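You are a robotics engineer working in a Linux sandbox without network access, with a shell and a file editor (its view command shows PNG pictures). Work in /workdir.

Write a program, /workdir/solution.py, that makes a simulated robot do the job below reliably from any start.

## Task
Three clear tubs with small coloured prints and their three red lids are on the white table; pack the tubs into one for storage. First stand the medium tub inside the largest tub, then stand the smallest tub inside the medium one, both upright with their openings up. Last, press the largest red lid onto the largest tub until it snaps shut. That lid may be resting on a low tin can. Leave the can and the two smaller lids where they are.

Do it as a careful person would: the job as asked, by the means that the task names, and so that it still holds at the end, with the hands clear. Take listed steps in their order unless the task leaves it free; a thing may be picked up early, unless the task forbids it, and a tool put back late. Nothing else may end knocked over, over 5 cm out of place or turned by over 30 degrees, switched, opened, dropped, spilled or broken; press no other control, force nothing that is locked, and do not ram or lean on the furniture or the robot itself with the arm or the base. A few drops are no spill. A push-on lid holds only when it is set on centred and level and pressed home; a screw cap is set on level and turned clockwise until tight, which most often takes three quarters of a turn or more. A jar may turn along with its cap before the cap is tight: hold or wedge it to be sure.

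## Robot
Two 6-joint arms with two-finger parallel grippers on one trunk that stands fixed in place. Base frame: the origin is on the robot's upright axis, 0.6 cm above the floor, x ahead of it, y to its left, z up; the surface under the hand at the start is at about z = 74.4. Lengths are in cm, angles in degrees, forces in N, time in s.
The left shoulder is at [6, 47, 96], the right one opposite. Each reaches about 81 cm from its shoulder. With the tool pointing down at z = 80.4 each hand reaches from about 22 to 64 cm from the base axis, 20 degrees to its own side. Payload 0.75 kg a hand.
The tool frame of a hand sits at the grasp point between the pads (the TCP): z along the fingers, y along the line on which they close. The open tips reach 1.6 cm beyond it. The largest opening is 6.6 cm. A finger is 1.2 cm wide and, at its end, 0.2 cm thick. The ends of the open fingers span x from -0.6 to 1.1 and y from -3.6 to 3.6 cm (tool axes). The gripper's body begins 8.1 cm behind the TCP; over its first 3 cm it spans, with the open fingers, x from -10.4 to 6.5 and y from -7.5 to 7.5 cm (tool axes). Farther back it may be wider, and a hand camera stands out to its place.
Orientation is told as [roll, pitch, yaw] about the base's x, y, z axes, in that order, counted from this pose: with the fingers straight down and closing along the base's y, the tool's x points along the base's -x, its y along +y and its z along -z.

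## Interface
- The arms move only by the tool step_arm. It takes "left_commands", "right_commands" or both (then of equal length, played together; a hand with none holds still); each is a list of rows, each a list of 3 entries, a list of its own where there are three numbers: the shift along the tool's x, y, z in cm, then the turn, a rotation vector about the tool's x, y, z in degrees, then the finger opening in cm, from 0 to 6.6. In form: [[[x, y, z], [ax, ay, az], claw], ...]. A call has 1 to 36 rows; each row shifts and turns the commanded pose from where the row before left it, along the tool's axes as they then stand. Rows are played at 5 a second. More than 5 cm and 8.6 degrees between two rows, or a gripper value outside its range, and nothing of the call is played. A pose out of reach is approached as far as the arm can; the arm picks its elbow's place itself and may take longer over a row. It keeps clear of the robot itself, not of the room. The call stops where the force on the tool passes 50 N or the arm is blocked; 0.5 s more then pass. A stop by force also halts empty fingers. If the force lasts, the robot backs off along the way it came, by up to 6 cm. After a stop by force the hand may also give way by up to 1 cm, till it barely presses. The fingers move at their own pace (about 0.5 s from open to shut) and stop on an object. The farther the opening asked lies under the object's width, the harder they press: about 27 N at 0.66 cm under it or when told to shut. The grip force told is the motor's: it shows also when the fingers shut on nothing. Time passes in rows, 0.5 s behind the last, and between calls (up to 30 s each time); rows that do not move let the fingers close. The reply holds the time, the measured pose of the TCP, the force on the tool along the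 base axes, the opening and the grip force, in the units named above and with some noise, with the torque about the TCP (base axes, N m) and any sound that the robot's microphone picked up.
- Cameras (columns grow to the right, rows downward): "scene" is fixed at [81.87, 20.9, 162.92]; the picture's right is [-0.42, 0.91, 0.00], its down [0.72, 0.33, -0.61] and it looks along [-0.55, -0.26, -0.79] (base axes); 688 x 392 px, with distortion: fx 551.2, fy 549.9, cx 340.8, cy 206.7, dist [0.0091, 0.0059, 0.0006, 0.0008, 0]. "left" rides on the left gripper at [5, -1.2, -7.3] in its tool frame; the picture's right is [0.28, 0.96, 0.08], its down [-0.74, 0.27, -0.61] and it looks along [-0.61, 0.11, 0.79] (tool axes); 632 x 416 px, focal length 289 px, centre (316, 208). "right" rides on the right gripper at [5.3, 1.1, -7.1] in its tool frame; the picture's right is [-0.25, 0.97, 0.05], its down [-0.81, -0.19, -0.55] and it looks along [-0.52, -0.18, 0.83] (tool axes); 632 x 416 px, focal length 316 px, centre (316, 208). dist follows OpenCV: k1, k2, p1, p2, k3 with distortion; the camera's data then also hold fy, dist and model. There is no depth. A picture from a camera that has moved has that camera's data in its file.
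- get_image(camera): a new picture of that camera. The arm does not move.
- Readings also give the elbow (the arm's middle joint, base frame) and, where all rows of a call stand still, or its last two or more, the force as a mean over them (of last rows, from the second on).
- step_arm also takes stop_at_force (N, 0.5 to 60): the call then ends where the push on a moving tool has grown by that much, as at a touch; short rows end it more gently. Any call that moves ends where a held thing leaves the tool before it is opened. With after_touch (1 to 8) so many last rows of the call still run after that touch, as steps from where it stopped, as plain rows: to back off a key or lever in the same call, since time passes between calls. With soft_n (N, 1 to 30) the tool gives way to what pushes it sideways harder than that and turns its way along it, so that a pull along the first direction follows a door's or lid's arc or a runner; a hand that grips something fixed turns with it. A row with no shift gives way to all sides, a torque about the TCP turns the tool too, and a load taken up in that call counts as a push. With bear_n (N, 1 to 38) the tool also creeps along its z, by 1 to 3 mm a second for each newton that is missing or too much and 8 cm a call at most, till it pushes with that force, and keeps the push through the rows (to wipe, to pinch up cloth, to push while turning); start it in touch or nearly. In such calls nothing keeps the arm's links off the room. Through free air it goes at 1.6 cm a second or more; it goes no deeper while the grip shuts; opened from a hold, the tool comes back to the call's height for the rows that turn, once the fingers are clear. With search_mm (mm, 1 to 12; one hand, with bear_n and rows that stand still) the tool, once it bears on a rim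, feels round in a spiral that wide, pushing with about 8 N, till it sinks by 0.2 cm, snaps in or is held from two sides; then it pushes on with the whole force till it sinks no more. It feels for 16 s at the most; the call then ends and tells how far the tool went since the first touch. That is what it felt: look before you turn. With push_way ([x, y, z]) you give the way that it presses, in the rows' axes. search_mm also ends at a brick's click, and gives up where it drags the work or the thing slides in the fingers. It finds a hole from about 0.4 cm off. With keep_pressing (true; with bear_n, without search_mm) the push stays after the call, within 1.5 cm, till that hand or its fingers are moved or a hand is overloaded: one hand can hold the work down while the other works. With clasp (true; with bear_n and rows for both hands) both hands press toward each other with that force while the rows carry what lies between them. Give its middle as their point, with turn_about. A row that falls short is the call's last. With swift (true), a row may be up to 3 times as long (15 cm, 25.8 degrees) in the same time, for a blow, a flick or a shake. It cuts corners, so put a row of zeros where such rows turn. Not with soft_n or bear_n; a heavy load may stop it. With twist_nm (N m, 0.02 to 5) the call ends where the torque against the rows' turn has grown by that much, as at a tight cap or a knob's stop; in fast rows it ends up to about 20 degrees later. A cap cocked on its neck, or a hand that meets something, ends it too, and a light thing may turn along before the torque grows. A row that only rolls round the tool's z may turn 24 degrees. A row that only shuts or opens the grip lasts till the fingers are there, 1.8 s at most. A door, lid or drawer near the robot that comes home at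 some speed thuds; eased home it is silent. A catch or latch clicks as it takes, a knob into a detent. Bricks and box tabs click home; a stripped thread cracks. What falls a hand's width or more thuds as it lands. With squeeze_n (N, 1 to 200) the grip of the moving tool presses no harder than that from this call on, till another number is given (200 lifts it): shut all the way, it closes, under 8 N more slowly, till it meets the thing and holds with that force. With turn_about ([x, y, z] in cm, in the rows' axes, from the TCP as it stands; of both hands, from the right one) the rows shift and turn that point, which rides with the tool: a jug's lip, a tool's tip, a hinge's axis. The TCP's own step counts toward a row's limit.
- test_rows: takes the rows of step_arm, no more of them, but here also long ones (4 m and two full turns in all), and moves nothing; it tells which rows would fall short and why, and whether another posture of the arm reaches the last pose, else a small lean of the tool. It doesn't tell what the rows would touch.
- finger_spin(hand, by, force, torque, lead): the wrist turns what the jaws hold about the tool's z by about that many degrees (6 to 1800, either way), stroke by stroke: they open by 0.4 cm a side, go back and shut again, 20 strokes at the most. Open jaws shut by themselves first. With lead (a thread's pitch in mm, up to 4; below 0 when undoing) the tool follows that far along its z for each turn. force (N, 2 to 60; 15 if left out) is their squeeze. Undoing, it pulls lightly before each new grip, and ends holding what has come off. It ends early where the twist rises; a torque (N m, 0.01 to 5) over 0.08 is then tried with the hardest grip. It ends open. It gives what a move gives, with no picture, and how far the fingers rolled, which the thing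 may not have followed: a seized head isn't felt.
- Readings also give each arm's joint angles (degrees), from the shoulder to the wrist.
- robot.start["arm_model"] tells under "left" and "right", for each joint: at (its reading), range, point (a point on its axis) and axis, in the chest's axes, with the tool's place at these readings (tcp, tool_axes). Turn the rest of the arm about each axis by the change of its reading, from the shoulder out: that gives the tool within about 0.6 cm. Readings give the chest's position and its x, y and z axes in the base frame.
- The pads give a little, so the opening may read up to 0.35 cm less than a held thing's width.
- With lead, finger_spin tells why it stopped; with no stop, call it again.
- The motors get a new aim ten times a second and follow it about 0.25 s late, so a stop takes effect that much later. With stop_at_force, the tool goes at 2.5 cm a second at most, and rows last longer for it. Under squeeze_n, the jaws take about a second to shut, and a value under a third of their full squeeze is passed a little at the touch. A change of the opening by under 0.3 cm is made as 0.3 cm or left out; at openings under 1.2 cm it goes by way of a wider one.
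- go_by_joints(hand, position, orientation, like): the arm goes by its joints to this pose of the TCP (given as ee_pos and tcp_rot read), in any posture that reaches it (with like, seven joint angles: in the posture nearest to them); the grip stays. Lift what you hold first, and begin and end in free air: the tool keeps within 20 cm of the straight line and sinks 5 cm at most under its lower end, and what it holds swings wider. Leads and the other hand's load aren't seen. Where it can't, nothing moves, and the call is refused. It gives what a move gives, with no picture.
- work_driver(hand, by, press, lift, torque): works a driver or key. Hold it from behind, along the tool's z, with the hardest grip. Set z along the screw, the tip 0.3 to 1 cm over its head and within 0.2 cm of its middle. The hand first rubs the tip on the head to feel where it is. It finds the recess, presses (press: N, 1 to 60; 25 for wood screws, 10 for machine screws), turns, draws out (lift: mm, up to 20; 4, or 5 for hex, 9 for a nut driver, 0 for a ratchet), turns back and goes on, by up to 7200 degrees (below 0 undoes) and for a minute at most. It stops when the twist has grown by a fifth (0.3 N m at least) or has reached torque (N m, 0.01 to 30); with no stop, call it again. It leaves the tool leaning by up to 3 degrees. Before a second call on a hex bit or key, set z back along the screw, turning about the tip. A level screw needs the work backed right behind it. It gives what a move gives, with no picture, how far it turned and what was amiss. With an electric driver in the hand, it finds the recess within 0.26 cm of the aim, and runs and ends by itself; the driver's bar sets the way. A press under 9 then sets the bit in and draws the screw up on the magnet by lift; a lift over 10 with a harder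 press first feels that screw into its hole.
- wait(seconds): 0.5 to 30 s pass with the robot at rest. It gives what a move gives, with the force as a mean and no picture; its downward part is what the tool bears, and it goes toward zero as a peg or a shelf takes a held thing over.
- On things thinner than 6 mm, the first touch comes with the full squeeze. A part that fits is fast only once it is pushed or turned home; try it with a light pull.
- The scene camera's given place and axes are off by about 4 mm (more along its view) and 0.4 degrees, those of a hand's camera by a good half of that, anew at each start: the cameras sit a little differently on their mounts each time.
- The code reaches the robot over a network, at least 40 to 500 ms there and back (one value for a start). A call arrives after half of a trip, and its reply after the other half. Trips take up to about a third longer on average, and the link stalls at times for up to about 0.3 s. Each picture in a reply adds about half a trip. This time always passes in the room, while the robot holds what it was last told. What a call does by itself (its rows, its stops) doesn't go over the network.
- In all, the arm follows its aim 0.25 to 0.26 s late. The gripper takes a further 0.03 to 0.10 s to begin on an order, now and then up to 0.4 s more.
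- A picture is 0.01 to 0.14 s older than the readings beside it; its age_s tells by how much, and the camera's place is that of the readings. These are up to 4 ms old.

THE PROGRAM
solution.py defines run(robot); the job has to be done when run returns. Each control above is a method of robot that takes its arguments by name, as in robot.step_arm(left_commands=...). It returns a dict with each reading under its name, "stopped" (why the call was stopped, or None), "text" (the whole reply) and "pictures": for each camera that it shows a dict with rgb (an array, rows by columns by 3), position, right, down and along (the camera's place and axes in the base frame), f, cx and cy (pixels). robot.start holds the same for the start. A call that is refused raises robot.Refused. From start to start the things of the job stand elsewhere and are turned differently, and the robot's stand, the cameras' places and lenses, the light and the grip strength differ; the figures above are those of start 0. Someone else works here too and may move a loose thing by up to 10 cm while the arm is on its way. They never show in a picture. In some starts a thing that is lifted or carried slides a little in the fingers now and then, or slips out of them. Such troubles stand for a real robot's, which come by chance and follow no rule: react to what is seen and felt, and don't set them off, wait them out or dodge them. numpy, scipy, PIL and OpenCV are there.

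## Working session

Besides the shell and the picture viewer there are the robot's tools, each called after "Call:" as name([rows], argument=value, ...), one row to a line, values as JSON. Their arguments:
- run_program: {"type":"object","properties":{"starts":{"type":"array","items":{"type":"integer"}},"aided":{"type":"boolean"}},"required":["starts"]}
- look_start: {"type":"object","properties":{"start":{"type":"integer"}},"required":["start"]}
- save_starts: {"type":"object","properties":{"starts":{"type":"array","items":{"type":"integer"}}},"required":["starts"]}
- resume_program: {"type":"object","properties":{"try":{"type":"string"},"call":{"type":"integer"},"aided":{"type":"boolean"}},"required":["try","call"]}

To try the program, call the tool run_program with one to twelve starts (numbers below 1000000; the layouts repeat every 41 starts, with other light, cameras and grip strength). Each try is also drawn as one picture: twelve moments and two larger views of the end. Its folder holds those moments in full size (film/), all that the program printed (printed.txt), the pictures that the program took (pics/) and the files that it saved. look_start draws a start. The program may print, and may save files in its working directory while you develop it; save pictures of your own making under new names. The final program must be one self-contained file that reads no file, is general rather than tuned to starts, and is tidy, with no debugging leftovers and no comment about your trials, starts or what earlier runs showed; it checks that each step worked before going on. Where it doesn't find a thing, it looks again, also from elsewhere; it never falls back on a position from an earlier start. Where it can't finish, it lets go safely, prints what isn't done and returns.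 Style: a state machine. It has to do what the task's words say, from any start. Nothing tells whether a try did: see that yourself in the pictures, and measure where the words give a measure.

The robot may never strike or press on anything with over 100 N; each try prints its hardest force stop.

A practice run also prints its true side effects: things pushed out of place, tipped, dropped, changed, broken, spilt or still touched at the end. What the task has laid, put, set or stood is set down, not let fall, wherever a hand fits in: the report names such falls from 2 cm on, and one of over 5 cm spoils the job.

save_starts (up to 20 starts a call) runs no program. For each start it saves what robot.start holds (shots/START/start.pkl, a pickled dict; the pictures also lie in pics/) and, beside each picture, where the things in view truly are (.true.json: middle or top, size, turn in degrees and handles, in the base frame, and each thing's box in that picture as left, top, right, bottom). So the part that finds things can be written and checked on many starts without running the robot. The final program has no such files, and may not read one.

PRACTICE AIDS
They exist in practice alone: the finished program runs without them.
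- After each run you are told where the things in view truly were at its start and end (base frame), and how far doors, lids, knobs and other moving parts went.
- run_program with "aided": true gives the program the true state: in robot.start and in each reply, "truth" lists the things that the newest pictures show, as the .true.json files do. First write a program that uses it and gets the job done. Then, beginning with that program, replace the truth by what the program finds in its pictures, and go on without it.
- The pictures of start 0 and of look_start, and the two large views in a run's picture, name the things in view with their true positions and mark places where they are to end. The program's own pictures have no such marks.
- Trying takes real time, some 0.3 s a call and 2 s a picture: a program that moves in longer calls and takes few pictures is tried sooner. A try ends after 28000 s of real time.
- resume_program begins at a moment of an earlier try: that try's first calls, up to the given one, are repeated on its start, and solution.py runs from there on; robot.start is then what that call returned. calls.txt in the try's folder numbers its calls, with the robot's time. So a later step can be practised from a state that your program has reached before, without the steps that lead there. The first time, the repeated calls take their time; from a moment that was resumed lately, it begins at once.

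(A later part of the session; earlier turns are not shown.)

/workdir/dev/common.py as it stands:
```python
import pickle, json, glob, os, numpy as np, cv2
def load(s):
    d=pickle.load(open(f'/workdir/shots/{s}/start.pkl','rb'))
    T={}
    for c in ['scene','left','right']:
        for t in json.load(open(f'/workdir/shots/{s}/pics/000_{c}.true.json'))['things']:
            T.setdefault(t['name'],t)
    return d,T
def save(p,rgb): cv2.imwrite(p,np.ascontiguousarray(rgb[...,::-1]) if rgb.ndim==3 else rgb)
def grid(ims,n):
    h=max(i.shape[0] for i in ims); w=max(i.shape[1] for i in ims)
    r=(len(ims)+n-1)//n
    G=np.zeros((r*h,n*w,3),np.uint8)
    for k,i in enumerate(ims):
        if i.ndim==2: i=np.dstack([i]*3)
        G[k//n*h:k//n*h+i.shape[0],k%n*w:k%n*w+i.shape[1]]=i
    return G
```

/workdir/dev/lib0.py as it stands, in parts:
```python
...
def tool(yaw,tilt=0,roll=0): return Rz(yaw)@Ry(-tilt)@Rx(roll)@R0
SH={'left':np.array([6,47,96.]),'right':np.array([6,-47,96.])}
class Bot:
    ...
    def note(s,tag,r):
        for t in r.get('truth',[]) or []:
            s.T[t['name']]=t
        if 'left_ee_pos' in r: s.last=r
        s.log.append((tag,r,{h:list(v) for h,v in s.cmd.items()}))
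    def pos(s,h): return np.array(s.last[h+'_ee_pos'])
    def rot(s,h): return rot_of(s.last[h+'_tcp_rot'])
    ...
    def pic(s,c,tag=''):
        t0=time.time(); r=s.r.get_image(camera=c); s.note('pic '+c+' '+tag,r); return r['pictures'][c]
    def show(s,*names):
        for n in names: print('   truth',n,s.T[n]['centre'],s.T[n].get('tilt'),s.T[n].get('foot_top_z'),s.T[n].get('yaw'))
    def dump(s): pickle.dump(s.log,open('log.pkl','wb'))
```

View /workdir/dev/t.png

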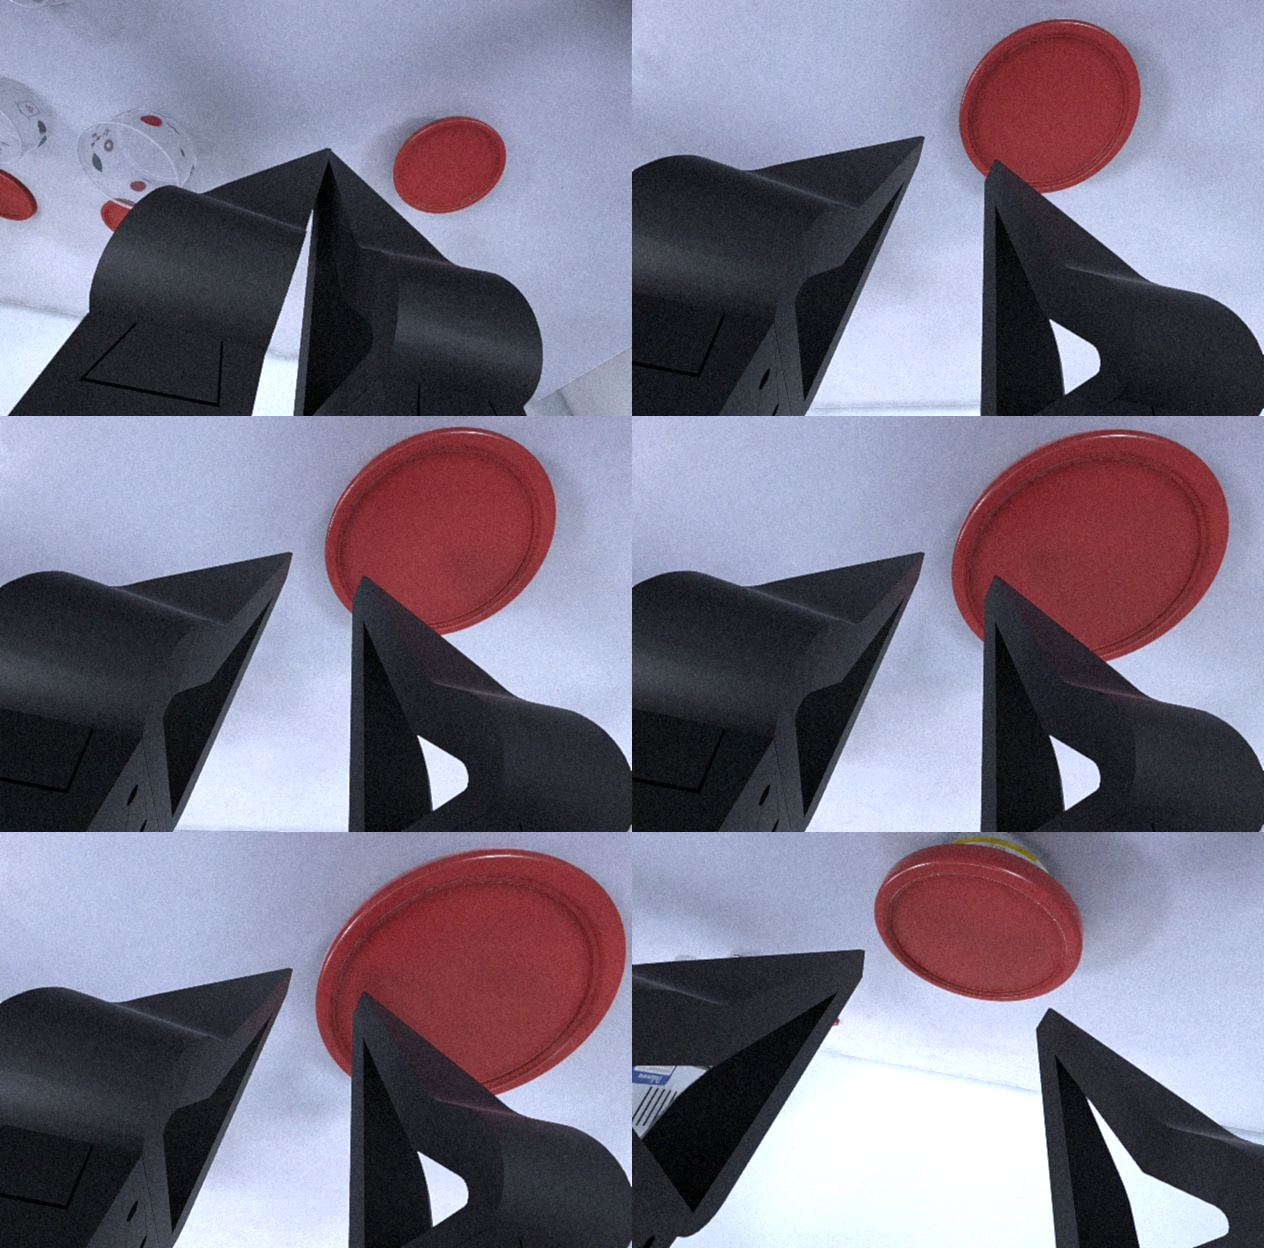

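View /workdir/dev/t2.png

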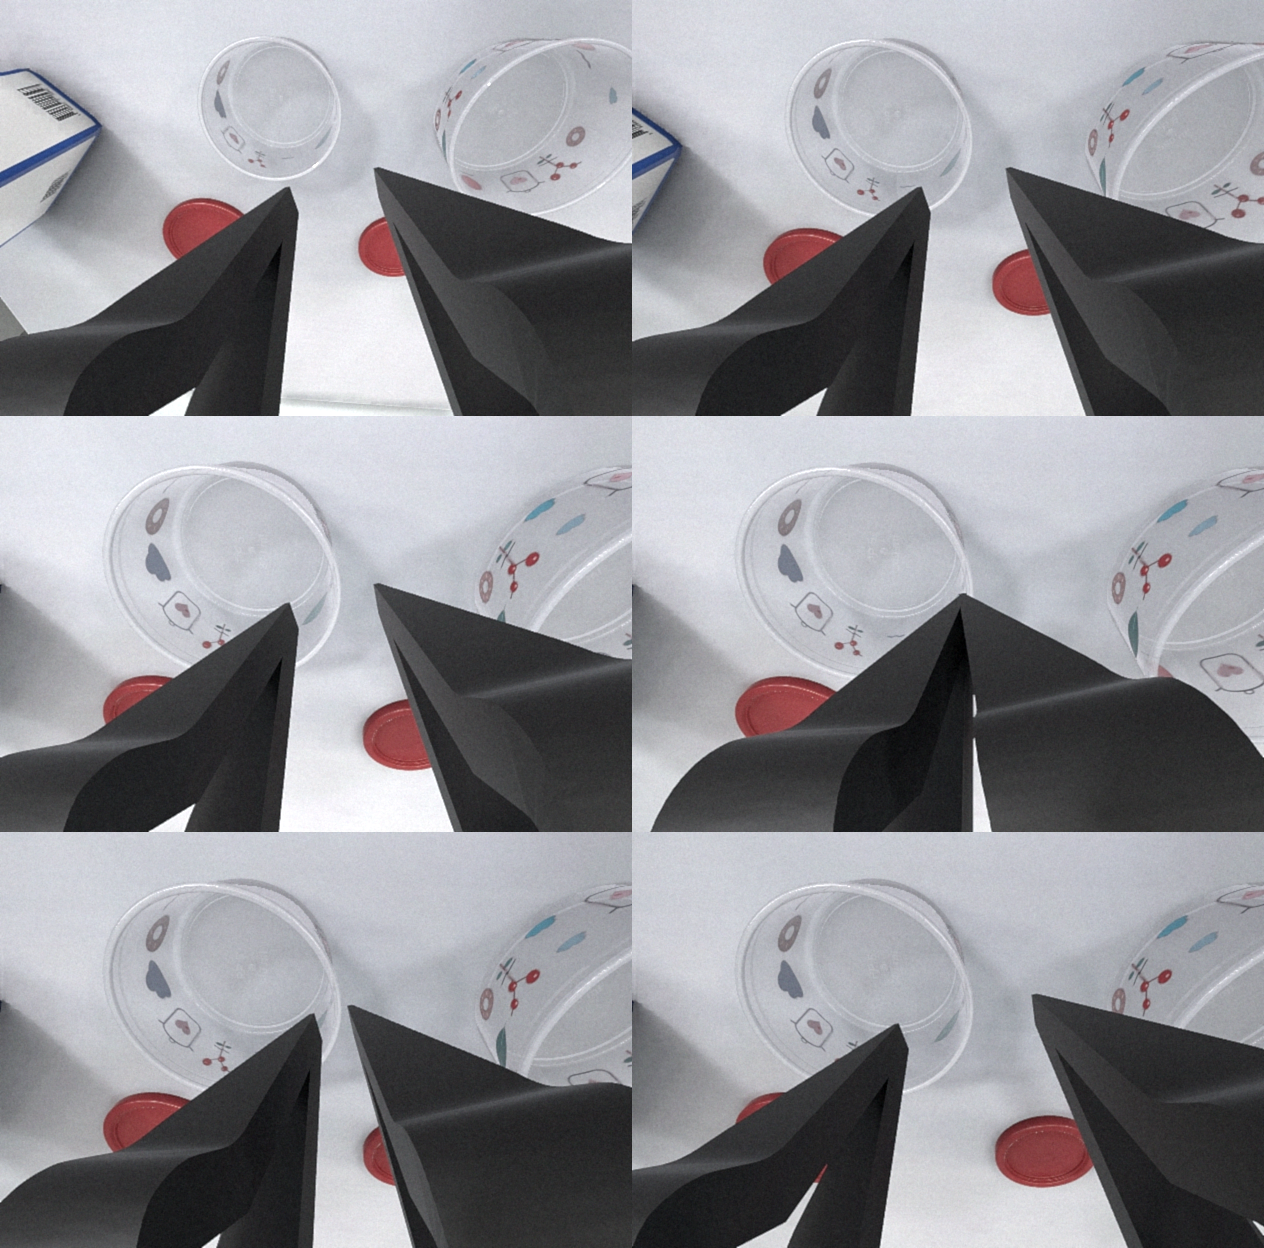

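```bash
cd /workdir/dev; cat > kin.py <<'E'
from lib0 import *
from scipy.optimize import least_squares
class Arm:
    def __init__(s,m,chest=np.array([0,0,96.])):
        k=[0,1,3,4,5,6]
        s.at=np.array(m['at'])[k]; s.pt=np.array(m['point'])[k]+chest; s.ax=np.array(m['axis'])[k]; s.ax/=np.linalg.norm(s.ax,axis=1)[:,None]
        s.tcp=np.array(m['tcp'])+chest; s.R=Rot.from_matrix(np.array(m['tool_axes']).T).as_matrix()
    def fk(s,q):
        R=np.eye(3);t=np.zeros(3);P=[];A=[]
        for i in range(6):
            P.append(R@s.pt[i]+t);A.append(R@s.ax[i])
            Ri=cv2.Rodrigues(s.ax[i]*np.radians(q[i]-s.at[i]))[0]
            t=t+R@(s.pt[i]-Ri@s.pt[i]);R=R@Ri
        p=R@s.tcp+t;A=np.array(A)
        return p,R@s.R,np.vstack([np.cross(A,p-np.array(P)).T,A.T])
    def ik(s,p,R,q):
        q=np.array(q,float)
        for i in range(30):
            a,B,J=s.fk(q); e=np.r_[p-a,Rot.from_matrix(R@B.T).as_rotvec()]
            q+=np.degrees(np.clip(np.linalg.lstsq(J,e,rcond=None)[0],-.3,.3))
            if abs(e).max()<1e-6:break
        return q
E
cat > a1.py <<'E'
from common import *; from kin import *
np.set_printoptions(precision=2,suppress=True,linewidth=200)
L=pickle.load(open('../runs/004_start0/log.pkl','rb'))
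A={h:Arm(L[0][1]['arm_model'][h]) for h in SH}
prev={}
for t,r,c in L:
    if 'left_ee_pos' not in r: continue
    for h in SH:
        q=np.array(r[h+'_joint angles'])[[0,1,3,4,5,6]]
        qc=A[h].ik(c[h][0],c[h][1],q)
        if h in prev and abs(qc-prev[h][0]).max()>1e-3:
            p,R,J=A[h].fk(q)
            tau=J.T@np.r_[np.array(r[h+'_contact_force'])/100,r[h+'_moment']]
            print(f'{t:14s}',h[0],'fk',p-r[h+'_ee_pos'],'dq',q-prev[h][1],'cmd-q',qc-q,'tau',tau)
        prev[h]=(qc,q)
E
python3 a1.py
```

```text
move lid14     l fk [ 0.02 -0.01  0.04] dq [-12.9  -8.   30.8   0.1 -22.4 -45.3] cmd-q [-0.17 -1.18  0.37 -0.09 -0.34  0.03] tau [ 0.24  0.1  -4.88  0.1  -3.18  0.02]
move lid8      l fk [ 0.01  0.05 -0.  ] dq [ -0.1   3.    5.    0.  -10.    0. ] cmd-q [-0.07  0.95  0.34 -0.09 -0.45  0.03] tau [ 0.26 -2.4  -2.01  0.02 -0.06 -0.04]
move lid5      l fk [ 0.01 -0.02  0.05] dq [ 0.   3.2  1.6  0.  -4.9 -0.1] cmd-q [-0.07  0.95  0.39 -0.09 -0.39  0.13] tau [ 0.32 -2.76 -2.33  0.05 -0.23 -0.02]
move lid3.5    l fk [0.07 0.01 0.  ] dq [ 0.   1.9  0.6 -0.1 -2.5  0. ] cmd-q [-0.07  0.79  0.4   0.01 -0.24  0.13] tau [-0.13 -2.76 -2.3  -0.18 -0.19 -0.07]
move           l fk [0.01 0.05 0.02] dq [ 0.  -2.8 -1.5  0.1  6.7  0. ] cmd-q [-0.07 -1.35 -0.36 -0.09  0.25  0.13] tau [ 0.29  3.44  1.97  0.11 -0.34  0.02]
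move           l fk [-0.06  0.01 -0.04] dq [ -5.2 -23.3  42.1 -23.5 -54.9  17.9] cmd-q [ -2.84  -2.3    9.53  23.45 -17.58 -25.79] tau [-0.17  0.57 -3.49  0.04 -1.08  0.07]
move           l fk [-0.03 -0.   -0.  ] dq [-0.1 -0.1  0.3 -6.  -0.9  6. ] cmd-q [ -2.74  15.66  10.14  29.42 -35.44 -31.76] tau [ 0.   -0.31 -2.77  0.04 -0.87  0.06]
move           l fk [-0.02  0.01  0.01] dq [ 0.   0.   0.  -2.4  0.   2.4] cmd-q [ -2.74  -1.69 -35.58  31.8   72.62 -34.14] tau [-0.71  0.28 -2.21  0.07 -0.7   0.09]
move med14     r fk [-0.02 -0.    0.03] dq [-10.3  19.6 -23.5  -0.1   3.  -32.7] cmd-q [-0.1   0.64 -0.36 -0.1  -0.04 -0.33] tau [0.04 2.19 6.11 0.   4.1  0.02]
move med8      r fk [-0.01 -0.    0.06] dq [ 0.   2.8  6.   0.  -9.2 -0.1] cmd-q [-0.1   0.6   0.48 -0.09 -0.44 -0.23] tau [ 0.46 -3.01 -2.47  0.15 -0.42  0.02]
move med4      r fk [0.02 0.01 0.04] dq [ 0.   2.9  2.7  0.  -5.6  0. ] cmd-q [-0.1   0.57  0.64 -0.09 -0.57 -0.23] tau [ 0.1  -3.17 -2.52  0.08 -0.41  0.03]
move small x   r fk [-0.01 -0.01 -0.01] dq [ 0.   0.5 -0.2  0.   0.1  0. ] cmd-q [-0.2   0.42 -0.01 -0.09 -0.27 -0.33] tau [0.26 2.19 5.84 0.16 3.55 0.06]
move small x   r fk [0.01 0.03 0.01] dq [-0.1  0.2 -0.3  0.   0.   0. ] cmd-q [-0.21  0.58 -0.38 -0.09  0.04 -0.43] tau [0.04 2.22 6.22 0.06 3.86 0.06]
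move small x   r fk [-0.02  0.04  0.01] dq [-0.1  0.4 -0.7  0.   0.4 -0.2] cmd-q [-0.21  0.54 -0.35 -0.09 -0.05 -0.34] tau [0.09 1.99 5.89 0.09 3.67 0.05]
move small x   r fk [ 0.01 -0.05  0.  ] dq [-0.2  0.4 -0.7  0.   0.3 -0.1] cmd-q [-0.11  0.5  -0.32 -0.09 -0.04 -0.34] tau [0.33 1.67 5.82 0.17 3.81 0.03]
move small x   r fk [ 0.01 -0.03  0.06] dq [-0.1  0.3 -0.7  0.   0.4 -0.1] cmd-q [-0.11  0.57 -0.31 -0.09 -0.12 -0.34] tau [0.22 1.87 5.9  0.13 3.82 0.06]
move small x   r fk [-0.01 -0.    0.01] dq [-0.1  0.5 -0.9  0.   0.4 -0.1] cmd-q [-0.11  0.44 -0.1  -0.09 -0.2  -0.34] tau [ 0.45  2.3   6.24  0.2   3.93 -0.  ]
move small y   r fk [-0.01 -0.04 -0.05] dq [ 0.   0.2 -0.3  0.   0.2  0. ] cmd-q [ 0.08  0.43 -0.17 -0.09 -0.23 -0.15] tau [-0.3   2.32  6.11 -0.1   3.85 -0.01]
move small y   r fk [-0.   -0.01  0.  ] dq [ 0.1  0.2 -0.5  0.   0.2  0. ] cmd-q [ 0.17  0.43 -0.03 -0.09 -0.25  0.04] tau [-0.32  2.03  6.1  -0.1   3.99 -0.01]
move small y   r fk [-0.01  0.02  0.03] dq [ 0.2  0.2 -0.4  0.   0.2  0.2] cmd-q [ 0.17  0.43 -0.01 -0.09 -0.28  0.04] tau [-0.39  2.04  5.75 -0.14  3.72 -0.01]
move small y   r fk [ 0.01  0.02 -0.01] dq [ 0.2  0.3 -0.4  0.   0.1  0.2] cmd-q [ 0.16  0.33  0.02 -0.09 -0.2   0.03] tau [-0.35  2.32  6.09 -0.12  3.86 -0.02]
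move small y   r fk [-0.01  0.02  0.03] dq [0.2 0.  0.  0.  0.  0.2] cmd-q [ 0.15  0.53 -0.37 -0.09 -0.03  0.02] tau [-0.24  1.82  5.98 -0.04  4.04 -0.02]
move small y   r fk [-0.03  0.03 -0.04] dq [ 0.2  0.3 -0.6  0.   0.4  0.2] cmd-q [ 0.14  0.44 -0.15 -0.09 -0.24  0.01] tau [-0.36  2.19  5.92 -0.12  3.85 -0.01]
move small -y  r fk [-0.01  0.01 -0.03] dq [0. 0. 0. 0. 0. 0.] cmd-q [-0.05  0.23  0.23 -0.09 -0.43 -0.18] tau [0.47 2.1  5.63 0.22 3.67 0.04]
move small -y  r fk [-0.   -0.01 -0.03] dq [-0.1  0.   0.   0.   0.   0. ] cmd-q [-0.14  0.03  0.62 -0.09 -0.6  -0.37] tau [ 0.19 -0.93  0.29  0.11  0.72  0.05]
move small -y  r fk [ 0.   -0.03 -0.01] dq [-0.2  0.   0.2  0.  -0.1 -0.2] cmd-q [-0.13 -0.17  0.79 -0.09 -0.68 -0.36] tau [ 0.31 -2.4  -3.15  0.15 -1.36  0.04]
move small -y  r fk [0.02 0.   0.02] dq [-0.2  0.   0.3  0.  -0.2 -0.2] cmd-q [-0.13 -0.37  0.87 -0.09 -0.65 -0.36] tau [ 0.74 -2.45 -3.38  0.31 -1.52  0.04]
move small -y  r fk [-0.02 -0.05 -0.02] dq [-0.2  0.   0.5  0.  -0.2 -0.2] cmd-q [-0.12 -0.57  0.73 -0.09 -0.63 -0.35] tau [ 0.86 -1.63 -2.93  0.3  -1.56  0.01]
move small -y  r fk [-0.01  0.03  0.02] dq [-0.1  0.   0.5  0.  -0.2 -0.2] cmd-q [-0.21 -0.76  0.6  -0.09 -0.6  -0.34] tau [ 0.05 -2.14 -4.57  0.06 -2.65  0.04]
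move small z   r fk [-0.01  0.03  0.02] dq [0. 0. 0. 0. 0. 0.] cmd-q [-0.21 -0.91  0.48 -0.09 -0.32 -0.34] tau [ 0.18  0.31 -0.25  0.13 -0.43  0.06]
move small z   r fk [-0.    0.03  0.02] dq [0.  0.  0.  0.  0.1 0. ] cmd-q [-0.21 -1.07  0.36 -0.09 -0.15 -0.34] tau [-0.15  0.86 -0.53  0.01 -1.    0.04]
move small z   r fk [-0.    0.04 -0.  ] dq [0.  0.  0.  0.  0.2 0. ] cmd-q [-0.21 -1.22  0.23 -0.09 -0.07 -0.34] tau [ 0.12  1.43  0.34  0.03 -0.6   0.04]
move small z   r fk [-0.01  0.03 -0.06] dq [0.  0.  0.1 0.  0.3 0. ] cmd-q [-0.21 -1.36  0.   -0.09 -0.1  -0.34] tau [0.79 2.85 2.52 0.31 0.58 0.01]
move small z   r fk [-0.06  0.03 -0.04] dq [0.  0.  0.  0.  0.3 0. ] cmd-q [-0.21 -1.51 -0.13 -0.09 -0.12 -0.34] tau [-0.36  3.18  2.26 -0.14  0.2   0.02]
move small z   r fk [ 0.01 -0.04 -0.03] dq [-0.1  0.  -0.1  0.   0.3  0. ] cmd-q [-0.11 -1.66 -0.16 -0.09 -0.14 -0.34] tau [0.45 4.36 3.24 0.19 0.49 0.04]
move small -z  r fk [ 0.   -0.04 -0.04] dq [0. 0. 0. 0. 0. 0.] cmd-q [-0.11 -1.51 -0.03 -0.09 -0.42 -0.34] tau [0.03 3.46 3.01 0.05 0.93 0.02]
move small -z  r fk [-0.01 -0.04 -0.04] dq [0. 0. 0. 0. 0. 0.] cmd-q [-0.11 -1.36  0.1  -0.09 -0.7  -0.34] tau [0.2  2.62 1.83 0.12 0.59 0.04]
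move small -z  r fk [-0.02 -0.01 -0.06] dq [ 0.   0.   0.   0.  -0.4  0. ] cmd-q [-0.11 -1.22  0.23 -0.09 -0.57 -0.34] tau [ 0.34  0.32 -1.71  0.17 -1.34 -0.  ]
move small -z  r fk [ 0.02 -0.04 -0.03] dq [ 0.   0.   0.   0.  -0.3  0. ] cmd-q [-0.11 -1.07  0.36 -0.09 -0.55 -0.34] tau [ 0.25 -1.   -2.97  0.13 -1.82  0.05]
move small -z  r fk [-0.01 -0.06 -0.04] dq [ 0.   0.   0.   0.  -0.3  0. ] cmd-q [-0.11 -0.91  0.48 -0.09 -0.52 -0.34] tau [ 0.26 -1.38 -3.54  0.16 -2.11  0.07]
move small -z  r fk [ 0.01 -0.05 -0.01] dq [ 0.   0.   0.   0.  -0.2  0. ] cmd-q [-0.11 -0.76  0.6  -0.09 -0.6  -0.34] tau [ 0.39 -2.17 -4.34  0.18 -2.44  0.05]
```

```bash
cd /workdir/dev; cat > vis0.py <<'E'
from lib0 import *
from scipy.optimize import least_squares
from scipy import ndimage as ndi
class View:
    def __init__(s,p):
        s.rgb=p['rgb']; s.o=np.array(p['position'],float)
        s.R=Rot.from_matrix(np.array([p['right'],p['down'],p['along']]).T).as_matrix()
        s.K=np.array([[p['f'],0,p['cx']],[0,p.get('fy',p['f']),p['cy']],[0,0,1]]); s.d=np.array(p.get('dist',np.zeros(5)),float)
    def proj(s,P):
        c=(np.asarray(P,float)-s.o)@s.R; x=c[...,0]/c[...,2];y=c[...,1]/c[...,2]; k1,k2,p1,p2,k3=s.d
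        r=x*x+y*y;g=1+r*(k1+r*(k2+r*k3))
        return np.stack([s.K[0,0]*(x*g+2*p1*x*y+p2*(r+2*x*x))+s.K[0,2],s.K[1,1]*(y*g+p1*(r+2*y*y)+2*p2*x*y)+s.K[1,2]],-1)
    def rays(s,uv):
        n=cv2.undistortPoints(np.asarray(uv,float).reshape(-1,1,2),s.K,s.d)[:,0]
        return np.c_[n,np.ones(len(n))]@s.R.T
def lid_edge(v,near):
    f=cv2.GaussianBlur(v.rgb.astype(np.float32),(0,0),1.0)
    red=(f[...,0]-f[...,1])/(f[...,0]+f[...,1]+10)
    m=(red>0.22)&(f[...,0]-f[...,1]>20)
    n,lab,st,cen=cv2.connectedComponentsWithStats(m.astype(np.uint8))
    k=1+np.argmin(np.linalg.norm(cen[1:]-near,axis=1)+1e4*(st[1:,4]<500))
    c=max(cv2.findContours((lab==k).astype(np.uint8),cv2.RETR_EXTERNAL,cv2.CHAIN_APPROX_NONE)[0],key=len)[:,0].astype(float)
    c=ndi.gaussian_filter1d(c,3,axis=0,mode='wrap');t=np.roll(c,-2,0)-np.roll(c,2,0);t/=np.linalg.norm(t,axis=1)[:,None]
    nn=np.c_[-t[:,1],t[:,0]]
    if ((c-c.mean(0))*nn).sum()<0: nn=-nn
    s=np.arange(-4,4.01,.25);P=c[:,None]+s[None,:,None]*nn[:,None]
    S=cv2.remap(f,P[...,0].astype(np.float32),P[...,1].astype(np.float32),cv2.INTER_LINEAR)
    d=S[...,0]-S[...,1]; a=(d-d[:,-1:])/(d[:,:1]-d[:,-1:]+1e-6)
    off=s[0]+(a.sum(1)-.5)*.25
    ok=(S[:,-1,1]>55)&(abs(off)<2.5)
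    return (c+off[:,None]*nn)[ok]
def lid_res(v,rays,c,n,rings):
    out=[]
    for r,z in rings:
        t=((c+n*z-v.o)@n)/(rays@n); P=v.o+rays*t[:,None]-c-n*z
        out.append(np.linalg.norm(P,axis=1)-r)
    return np.min(out,0)
def nrm(a): n=np.array([a[0],a[1],1.]); return n/np.linalg.norm(n)
E
cat > a2.py <<'E'
from common import *; from vis0 import *
np.set_printoptions(precision=2,suppress=True,linewidth=200)
L=pickle.load(open('../runs/004_start0/log.pkl','rb'))
c0=np.array([40.4,25.3,77.8]);ims=[]
for t,r,c in L[1:]:
  for cam in ('left','scene'):
    if cam in r.get('pictures',{}):
        v=View(r['pictures'][cam]); E=lid_edge(v,v.proj(c0)); ry=v.rays(E)
        for rings in ([(6.05,0),(6.0,0.85),(5.85,1.0)],):
            f=least_squares(lambda x:lid_res(v,ry,x[:3],nrm(x[3:]),rings),np.r_[c0,0,0],loss='soft_l1',f_scale=.03)
            print(cam,len(E),'d',f.x[:3]-c0,'tilt',np.degrees(f.x[3:]),'res %.3f'%np.median(abs(f.fun)),'cam',v.o)
        if cam=='left':
            n=nrm(f.x[3:]);u=np.cross([0,1,0],n);w=np.cross(n,u)
            a,rr=np.meshgrid(np.linspace(0,2*np.pi,1200),np.linspace(4,6.5,125))
            P=f.x[:3]+n*1.0+rr[...,None]*(np.cos(a)[...,None]*u+np.sin(a)[...,None]*w); q=v.proj(P).astype(np.float32)
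            im=cv2.remap(v.rgb,q[...,0],q[...,1],cv2.INTER_CUBIC)[...,0].astype(float)
            im=cv2.GaussianBlur(im,(0,0),6,sigmaY=.5)
            ims.append(np.clip((im-60)*4,0,255).astype(np.uint8))
save('t.png',grid(ims,1))
E
python3 a2.py
```

```text
left 291 d [ 1.55 -0.26 -0.15] tilt [-0.72 -0.76] res 0.015 cam [ 29.32   7.96 108.41]
left 441 d [ 0.63 -0.33 -0.05] tilt [ 0.37 -0.39] res 0.011 cam [32.57 22.03 99.02]
scene 206 d [-0.14 -0.1   0.19] tilt [-0.76  0.82] res 0.015 cam [ 81.87  20.9  162.92]
left 526 d [ 0.53 -0.41 -0.06] tilt [-0.12  0.06] res 0.013 cam [32.57 22.06 94.35]
scene 205 d [-0.05 -0.1   0.35] tilt [-1.23  1.01] res 0.013 cam [ 81.87  20.9  162.92]
left 585 d [ 0.49 -0.47 -0.02] tilt [-0.06 -0.27] res 0.016 cam [32.67 22.03 91.37]
scene 172 d [-0.07 -0.08  0.27] tilt [-1.66  0.37] res 0.016 cam [ 81.87  20.9  162.92]
left 637 d [ 0.45 -0.49 -0.05] tilt [ 0.14 -0.4 ] res 0.017 cam [32.69 22.03 89.73]
scene 164 d [-0.   -0.09  0.39] tilt [-2.06  0.04] res 0.016 cam [ 81.87  20.9  162.92]
left 509 d [-0.08 -0.92  0.14] tilt [-0.41 -1.38] res 0.012 cam [26.81 31.09 89.11]
scene 206 d [-0.12 -0.11  0.22] tilt [-0.73  0.5 ] res 0.013 cam [ 81.87  20.9  162.92]
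scene 207 d [-0.03 -0.12  0.4 ] tilt [-1.28  0.37] res 0.014 cam [ 81.87  20.9  162.92]
scene 206 d [-0.12 -0.1   0.21] tilt [-0.8   0.31] res 0.014 cam [ 81.87  20.9  162.92]
scene 208 d [-0.09 -0.1   0.29] tilt [-1.16  0.33] res 0.016 cam [ 81.87  20.9  162.92]
```

View /workdir/dev/t.png

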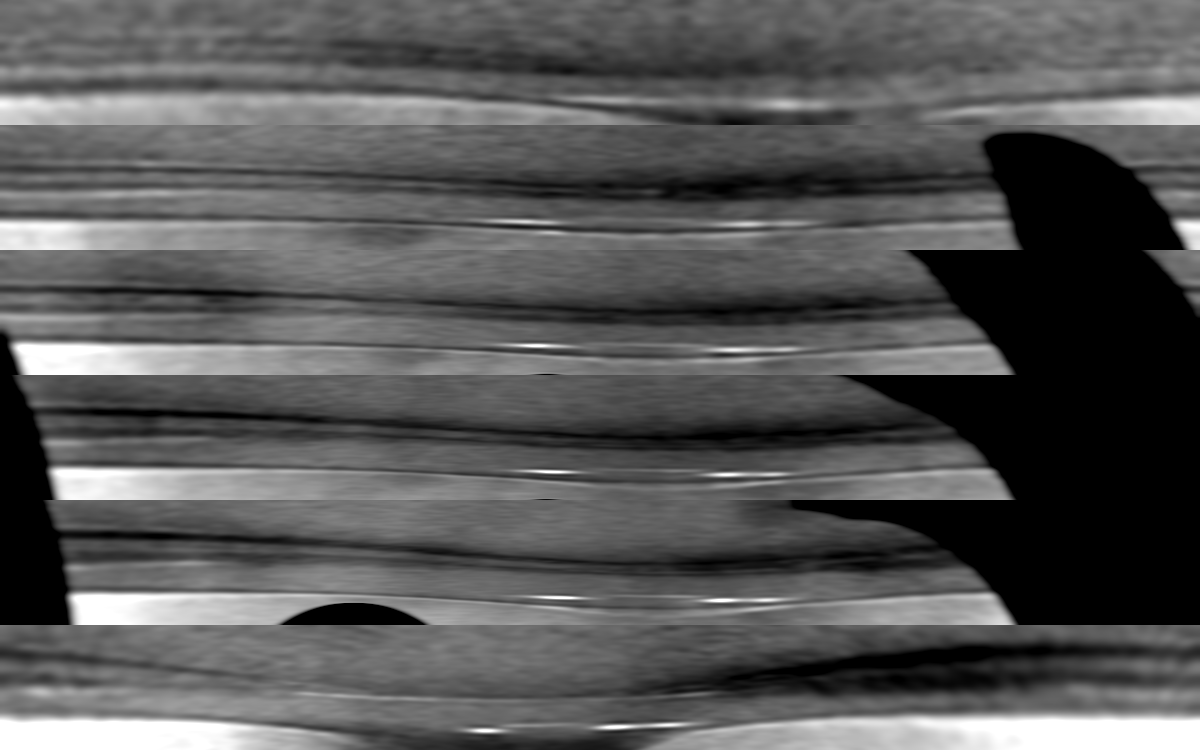

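```bash
cd /workdir; cat > dev/lib1.py <<'E'
PLAY=np.array([0.13,0.95,0.42,0.15,0.28,0.17])
class Hand:
    def __init__(s,b,h):
        s.b=b;s.h=h;s.arm=Arm(b.r.start['arm_model'][h]); s.cmd=s.q().copy(); s.mid=np.array([0,-.25,.1,0,-.15,0]); s.w=6.6
        s.aim=s.arm.fk(s.cmd)[:2]
    def q(s):
        q=np.array(s.b.last[s.h+'_joint angles'])[[0,1,3,4,5,6]]
        return s.arm.ik(s.b.pos(s.h),s.b.rot(s.h),q)
    def go(s,p=None,R=None,w=None,step=3.,deg=6.,hold=1,tag='',free=True,**kw):
        h=s.h;p0,Ra=s.aim
        p=p0 if p is None else np.array(p,float); R=Ra if R is None else R; s.w=s.w if w is None else w
        rv=Rot.from_matrix(Ra.T@R).as_rotvec()
        n=max(1,int(np.ceil(max(np.linalg.norm(p-p0)/step,np.degrees(np.linalg.norm(rv))/deg))))
        q0=q=s.q();rows=[];c=s.cmd
        for i in range(1,n+1):
            qn=s.arm.ik(p0+(p-p0)*i/n,Ra@Rot.from_rotvec(rv*i/n).as_matrix(),q)
            d=qn-q; cn=np.where(abs(d)>0.04,qn+s.mid+np.sign(d)*PLAY,c)
            pa,A,_=s.arm.fk(c);pb,B,_=s.arm.fk(cn)
            rows.append([(A.T@(pb-pa)).tolist(),Rot.from_matrix(A.T@B).as_rotvec(degrees=True).tolist(),float(s.w)])
            q=np.where(abs(d)>0.04,qn,q);c=cn
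        rows+=[[[0,0,0],[0,0,0],float(s.w)]]*hold
        for k in range(0,len(rows),36):
            r=s.b.r.step_arm(**{h+'_commands':rows[k:k+36]},**kw)
            if r['stopped']: break
        s.cmd=c;s.aim=(p,R); s.b.cmd[h]=[*s.arm.fk(c)[:2],s.w]; s.b.note('go '+tag,r)
        q1=s.q();lag=c-q1
        if free:
            side=np.sign(c-q-s.mid); moved=(abs(q1-q0)>0.12)&(abs(d)>0.04)
            s.mid=np.where(moved,lag-side*PLAY,np.clip(s.mid,lag-PLAY,lag+PLAY))
        s.tell(tag,r,f"aim {p.round(2)} err {(s.b.pos(h)-p).round(2)} rerr {Rot.from_matrix(s.b.rot(h)@R.T).as_rotvec(degrees=True).round(1)} lag {lag.round(1)}")
        return r
    def tell(s,tag,r,x=''):
        h=s.h
        print(f"{tag:10s} t={r['time']:.1f} {x or r[h+'_ee_pos']} F {r[h+'_contact_force']} w {r[h+'_width']} gf {r[h+'_gripper_force']}",r['stopped'] or '',*[l for l in r['text'].split('\n') if not l.startswith(('left_','right_','chest','time')) and 'joints allow' not in l])
    def reach(s,p=None,R=None,tol=.08,**kw):
        s.go(p,R,**kw)
        for i in range(3):
            if np.linalg.norm(s.b.pos(s.h)-s.aim[0])<tol: break
            s.go(tag=' trim')
    def raw(s,rows,tag='',**kw):
        r=s.b.r.step_arm(**{s.h+'_commands':rows},**kw); s.b.note('raw '+tag,r); s.tell(tag,r); return r
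    def grip(s,w,**kw):
        s.w=w; return s.raw([[[0,0,0],[0,0,0],w]]*3,'grip',**kw)
RINGS=[(6.05,0),(6.0,0.85),(5.85,1.0)]
def see_lid(b,cam,c0,tag=''):
    v=View(b.pic(cam,tag)); E=lid_edge(v,v.proj(c0)); E=E[(E.min(1)>4)&(E[:,0]<v.rgb.shape[1]-5)&(E[:,1]<v.rgb.shape[0]-5)]; ry=v.rays(E)
    f=least_squares(lambda x:lid_res(v,ry,x[:3],nrm(x[3:]),RINGS),np.r_[c0,0,0],loss='soft_l1',f_scale=.03)
    print('   lid',cam,len(E),f.x[:3].round(2),'tilt',np.degrees(f.x[3:]).round(1),'res %.3f'%np.median(abs(f.fun))); b.show('large lid')
    return f.x[:3],nrm(f.x[3:])
E
cat > dev/mk.sh <<'E'
cd /workdir; cat dev/lib0.py > solution.py; for f in kin vis0 lib1; do grep -v "^from lib0" dev/$f.py >> solution.py; done; cat >> solution.py
E
sh dev/mk.sh <<'E'
def run(robot):
    b=Bot(robot)
    try:
        b.pic('scene'); h='left'; H=Hand(b,h)
        lid=np.array(b.T['large lid']['centre'])-[0,0,.5]; big=np.array(b.T['large printed tub']['centre'])+[0,0,3.4]
        tilt=0 if np.linalg.norm((big-SH[h])[:2])<57 else 32
        az=lambda p:np.degrees(np.arctan2(p[1]-SH[h][1],p[0]-SH[h][0]))
        Hand(b,'right').go([35,-45,105],tool(0))
        R=tool(az(lid),tilt); tip=np.array([0.55 if tilt else 0,0,1.6])
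        G=lambda c,R:c-R[:,1]*5.65+[0,0,.5]-R@tip
        H.reach(G(lid,R)+[0,0,8],R,w=2.6,tag='above')
        c,n=see_lid(b,h,lid)
        H.reach(G(c,R)+[0,0,2],R,tag='near')
        c,n=see_lid(b,h,c)
        H.reach(G(c,R),R,step=.5,tag='down')
        c2,n=see_lid(b,h,c)
        H.grip(0)
        c2,n=see_lid(b,h,c)
        H.go(G(c,R)+[0,0,2],step=.5,tag='lift')
        c2,n=see_lid(b,h,c+[0,0,2])
        H.go(G(c,R)+[0,0,7],step=1,tag='lift')
        c2,n=see_lid(b,h,c+[0,0,7]); b.pic('scene')
        if c2[2]<c[2]+4: return
        off=np.array(b.T['large lid']['centre'])-[0,0,.5]-b.pos(h)
        R2=tool(az(big),tilt)
        H.reach(big+[0,0,3]-R2@R.T@off,R2,step=2,deg=4,tag='carry')
        for dz in (1.5,.7,-.1):
            c2,n=see_lid(b,h,b.pos(h)+R2@R.T@off)
            e=big+[0,0,dz+.5]-b.T['large lid']['centre']
            Rn=Rot.from_rotvec(np.cross(n,[0,0,1])).as_matrix() if dz>1 else np.eye(3)
            o=c2-b.pos(h)
            H.reach(b.pos(h)+e+o-Rn@o,Rn@H.aim[1],step=.5,tag='servo')
        H.go(H.aim[0]-[0,0,.5],step=.3,free=False,tag='set')
        c2,n=see_lid(b,h,c2); b.show('large printed tub')
        H.grip(2.0)
        c2,n=see_lid(b,h,c2); b.show('large printed tub')
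        H.go(H.aim[0]+[0,0,4],step=1,tag='up')
        c2,n=see_lid(b,h,c2); b.show('large printed tub')
        H.reach(c2+[0,0,3]-R2@tip,R2,w=0,tag='over')
        H.reach(c2+[0,0,.8]-R2@tip,R2,step=.5,tag='over')
        for f in (8,16,25,35):
            H.raw([[[0,0,0],[0,0,0],0]]*12,'press%d'%f,bear_n=f,push_way=(R2.T@[0,0,-1]).tolist())
            c2,n=see_lid(b,h,c2); b.show('large printed tub')
        H.raw([[(R2.T@[0,0,1]).tolist(),[0,0,0],0]]*8,'up')
        c2,n=see_lid(b,h,c2); b.show('large printed tub')
    finally: b.dump()
E
```

```text
(no output)
```

Call:
run_program(starts=[3,2], aided=true)

```text
start 3: the program ran to its end; ended at 72 s after 65 calls; force stops 0; side effects: the hand isn't clear of tub large/cap; picture: runs/005_start3/film.png
truly, at the start (base frame, cm): medium printed tub middle [44.9, -3.7, 76.8], turned 106.0 degrees; tub large top [41.2, 16.0, 74.3], turned 72.0 degrees; small printed tub middle [24.6, -9.4, 76.2], turned -6.0 degrees; tub medium top [44.9, -3.7, 74.3], turned 106.0 degrees; large printed tub middle [41.2, 16.0, 77.4], turned 72.0 degrees; large lid middle [39.6, 32.8, 78.0], turned -114.0 degrees; can of tuna middle [39.6, 32.8, 75.9], turned -114.0 degrees; small lid middle [57.5, 3.6, 74.5], turned -140.0 degrees; medium lid middle [60.3, -12.6, 74.5], turned -122.0 degrees
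truly, at the end (base frame, cm): medium printed tub middle [44.9, -3.7, 76.8], turned 106.0 degrees; small printed tub middle [24.6, -9.4, 76.2], turned -6.0 degrees; tub medium top [44.9, -3.7, 74.3], turned 106.0 degrees; large printed tub middle [41.3, 16.3, 77.4], turned 71.0 degrees; large lid middle [41.3, 16.3, 80.6], turned -134.0 degrees; can of tuna middle [39.6, 32.8, 75.9], turned -114.0 degrees; small lid middle [57.5, 3.6, 74.5], turned -140.0 degrees; porridge oats box middle [74.3, 7.1, 84.9], turned 172.0 degrees; medium lid middle [60.3, -12.6, 74.5], turned -122.0 degrees
truly, parts that move: kitchen scale tare button slides from 0 (shut) to 2 (open) mm: -0 at the start, -0 to -0 on the way, -0 at the end
3  0.1 -0.3  0.2] F [-14.4, 12.4, -0.1] w 0.0 gf 25.6 
 trim      t=49.5 aim [41.55 16.08 84.92] err [ 0.06  0.09 -0.19] rerr [ 0.2 -0.2  0.3] lag [ 0.1 -1.9  1.   0.4 -0.5 -0.3] F [16.2, -11.7, -3.2] w 0.0 gf 25.3 
 trim      t=50.5 aim [41.55 16.08 84.92] err [-0.15 -0.01 -0.05] rerr [-0.   0.4 -0. ] lag [ 0.1 -2.   0.1  0.4 -0.2 -0.4] F [-2.8, 1.9, -8.2] w 0.0 gf 25.6 
 trim      t=51.7 aim [41.55 16.08 84.92] err [ 0.16 -0.17  0.11] rerr [-0.4 -0.4 -0.1] lag [ 0.1 -1.9  0.2  0.1 -0.4  0. ] F [-1.5, 0.6, -8.4] w 0.0 gf 26.5 
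over       t=53.5 aim [41.55 16.08 82.72] err [-0.    0.06  0.25] rerr [-0.1 -0.3 -0.1] lag [ 0.1  0.4  0.7  0.2 -0.2  0.1] F [3.9, -2.4, 5.2] w 0.0 gf 26.0 
 trim      t=54.5 aim [41.55 16.08 82.72] err [-0.21  0.1  -0.03] rerr [0.2 0.5 0.1] lag [ 0.1  0.5 -0.3  0.1 -0.   0.2] F [-13.8, 12.0, 0.5] w 0.0 gf 25.5 
 trim      t=55.5 aim [41.55 16.08 82.72] err [ 0.09  0.   -0.02] rerr [ 0.2 -0.3  0.1] lag [ 0.1  0.4 -0.2  0.2 -0.5 -0.1] F [-12.9, 10.7, 3.1] w 0.0 gf 25.7 
 trim      t=56.5 aim [41.55 16.08 82.72] err [-0.16  0.06 -0.16] rerr [ 0.1  0.3 -0. ] lag [-0.2 -1.5  0.4  0.4  0.1 -0.4] F [12.5, -13.7, -6.1] w 0.0 gf 25.9 
press8     t=59.5 [41.85, 15.8, 82.28] F [5.0, -4.1, 12.8] w 0.0 gf 25.5 
   lid left 633 [42.11 15.51 79.88] tilt [-1.5 -0.9] res 0.005
   truth large lid [41.8, 16.0, 80.7] 0 [80.2, 81.2] -134.0
   truth large printed tub [41.8, 16.0, 77.4] 0 [74.0, 80.8] 71.0
press16    t=62.7 [42.1, 15.59, 82.27] F [1.1, -1.3, 19.4] w 0.0 gf 25.3 
   lid left 629 [42.36 15.29 79.87] tilt [-1.7 -0.8] res 0.006
   truth large lid [42.0, 15.7, 80.7] 0 [80.2, 81.2] -134.0
   truth large printed tub [42.0, 15.8, 77.4] 0 [74.0, 80.8] 71.0
press25    t=65.9 [42.52, 15.24, 82.2] F [-3.9, 3.3, 30.2] w 0.0 gf 25.7  heard: snap
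   lid left 637 [42.82 14.89 79.78] tilt [-1.  -0.9] res 0.012
   truth large lid [42.5, 15.3, 80.6] 0 [80.1, 81.1] -134.0
   truth large printed tub [42.5, 15.4, 77.4] 0 [74.0, 80.8] 71.0
press35    t=69.1 [43.04, 14.72, 82.23] F [-11.5, 9.7, 44.0] w 0.0 gf 25.3 
   lid left 651 [43.45 14.36 79.81] tilt [-0.4 -1.1] res 0.015
   truth large lid [43.1, 14.8, 80.6] 0 [80.1, 81.1] -134.0
   truth large printed tub [43.1, 14.8, 77.4] 0 [74.0, 80.8] 71.0
up         t=71.5 [40.95, 16.52, 83.37] F [-2.4, 1.2, -8.6] w 0.0 gf 25.4 
   lid left 550 [41.63 15.96 79.76] tilt [-1.7 -1.2] res 0.006
   truth large lid [41.3, 16.3, 80.6] 0 [80.1, 81.1] -134.0
   truth large printed tub [41.3, 16.3, 77.4] 0 [74.0, 80.8] 71.0

start 2: the program crashed; ended at 10 s after 8 calls; force stops 0; side effects: none; picture: runs/005_start2/film.png
truly, at the start (base frame, cm): medium printed tub middle [58.2, -21.9, 77.8], turned 113.0 degrees; tub large top [55.3, 1.8, 75.3], turned -117.0 degrees; small printed tub middle [43.0, -11.1, 77.2], turned 163.0 degrees; tub medium top [58.2, -21.9, 75.3], turned 113.0 degrees; large printed tub middle [55.3, 1.8, 78.4], turned -117.0 degrees; large lid middle [53.0, 21.8, 79.0], turned -42.0 degrees; can of tuna middle [53.0, 21.8, 76.9], turned -42.0 degrees
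truly, at the end (base frame, cm): medium printed tub middle [58.2, -21.9, 77.8], turned 113.0 degrees; tub large top [55.3, 1.8, 75.3], turned -117.0 degrees; small printed tub middle [43.0, -11.1, 77.2], turned 163.0 degrees; tub medium top [58.2, -21.9, 75.3], turned 113.0 degrees; large printed tub middle [55.3, 1.8, 78.4], turned -117.0 degrees; large lid middle [53.0, 21.8, 79.0], turned -42.0 degrees; small lid middle [70.1, 0.8, 75.5], turned -60.0 degrees; washing-up liquid pump middle [80.3, 12.1, 92.9], slid to -0.0 (shut 0.0, open 1.3); washing-up liquid middle [81.1, 11.2, 82.4], turned -140.0 degrees; kitchen scale tare button middle [30.5, 45.2, 76.9], slid to -0.0 (shut 0.0, open 0.2); kitchen scale middle [34.8, 54.5, 75.9], turned -57.0 degrees; medium lid middle [72.9, -18.3, 75.5], turned -36.0 degrees
truly, parts that move: washing-up liquid pump slides from 0 (shut) to 13 (open) mm: -0 at the start, -0 to -0 on the way, -0 at the end; kitchen scale tare button slides from 0 (shut) to 2 (open) mm: -0 at the start, -0 to -0 on the way, -0 at the end
           t=3.3 aim [ 35. -45. 105.] err [-0.03  0.05 -0.2 ] rerr [1.1 0.3 0.1] lag [ 0.5  0.6 -0.6 -1.  -0.3  0.7] F [-9.5, 1.0, -3.0] w 6.59 gf 0.1 
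above      t=6.3 aim [49.99 17.   88.65] err [-0.06 -0.1  -0.04] rerr [-0.4  0.4  0.1] lag [-0.1  0.6  0.6 -0.8 -0.6  0.4] F [2.2, -2.6, 6.9] w 2.59 gf 0.0 
 trim      t=7.3 aim [49.99 17.   88.65] err [ 0.04  0.06 -0.12] rerr [-0.2 -0.  -0.1] lag [ 0.1 -1.3  0.4 -1.6 -0.1  1.3] F [13.2, -10.7, -2.7] w 2.59 gf 0.1 
 trim      t=8.3 aim [49.99 17.   88.65] err [-0.01  0.16 -0.09] rerr [0.3 0.3 0.1] lag [ 0.3 -1.4 -0.4 -1.8  0.   1.6] F [-2.6, 2.2, -7.5] w 2.59 gf 0.1 
 trim      t=9.3 aim [49.99 17.   88.65] err [ 0.13 -0.09  0.14] rerr [ 0.  -0.3  0.2] lag [ 0.2 -1.4 -0.1 -1.  -0.5  0.7] F [-2.6, 2.0, -6.2] w 2.59 gf 0.0 
   lid left 387 [53.24 21.4  78.89] tilt [-0.2 -0.4] res 0.010
   truth large lid [53.0, 21.8, 79.0] 0 [78.5, 79.5] -42.0
Traceback (most recent call last):
  File "solution.py", line 163, in run
    H.reach(G(c,R)+[0,0,2],R,tag='near')
    ~~~~~~~^^^^^^^^^^^^^^^^^^^^^^^^^^^^^
  File "solution.py", line 137, in reach
    s.go(p,R,**kw)
    ~~~~^^^^^^^^^^
  File "solution.py", line 124, in go
    r=s.b.r.step_arm(**{h+'_commands':rows[k:k+36]},**kw)
Refused: row 1 steps farther than a row can; nothing moved
```

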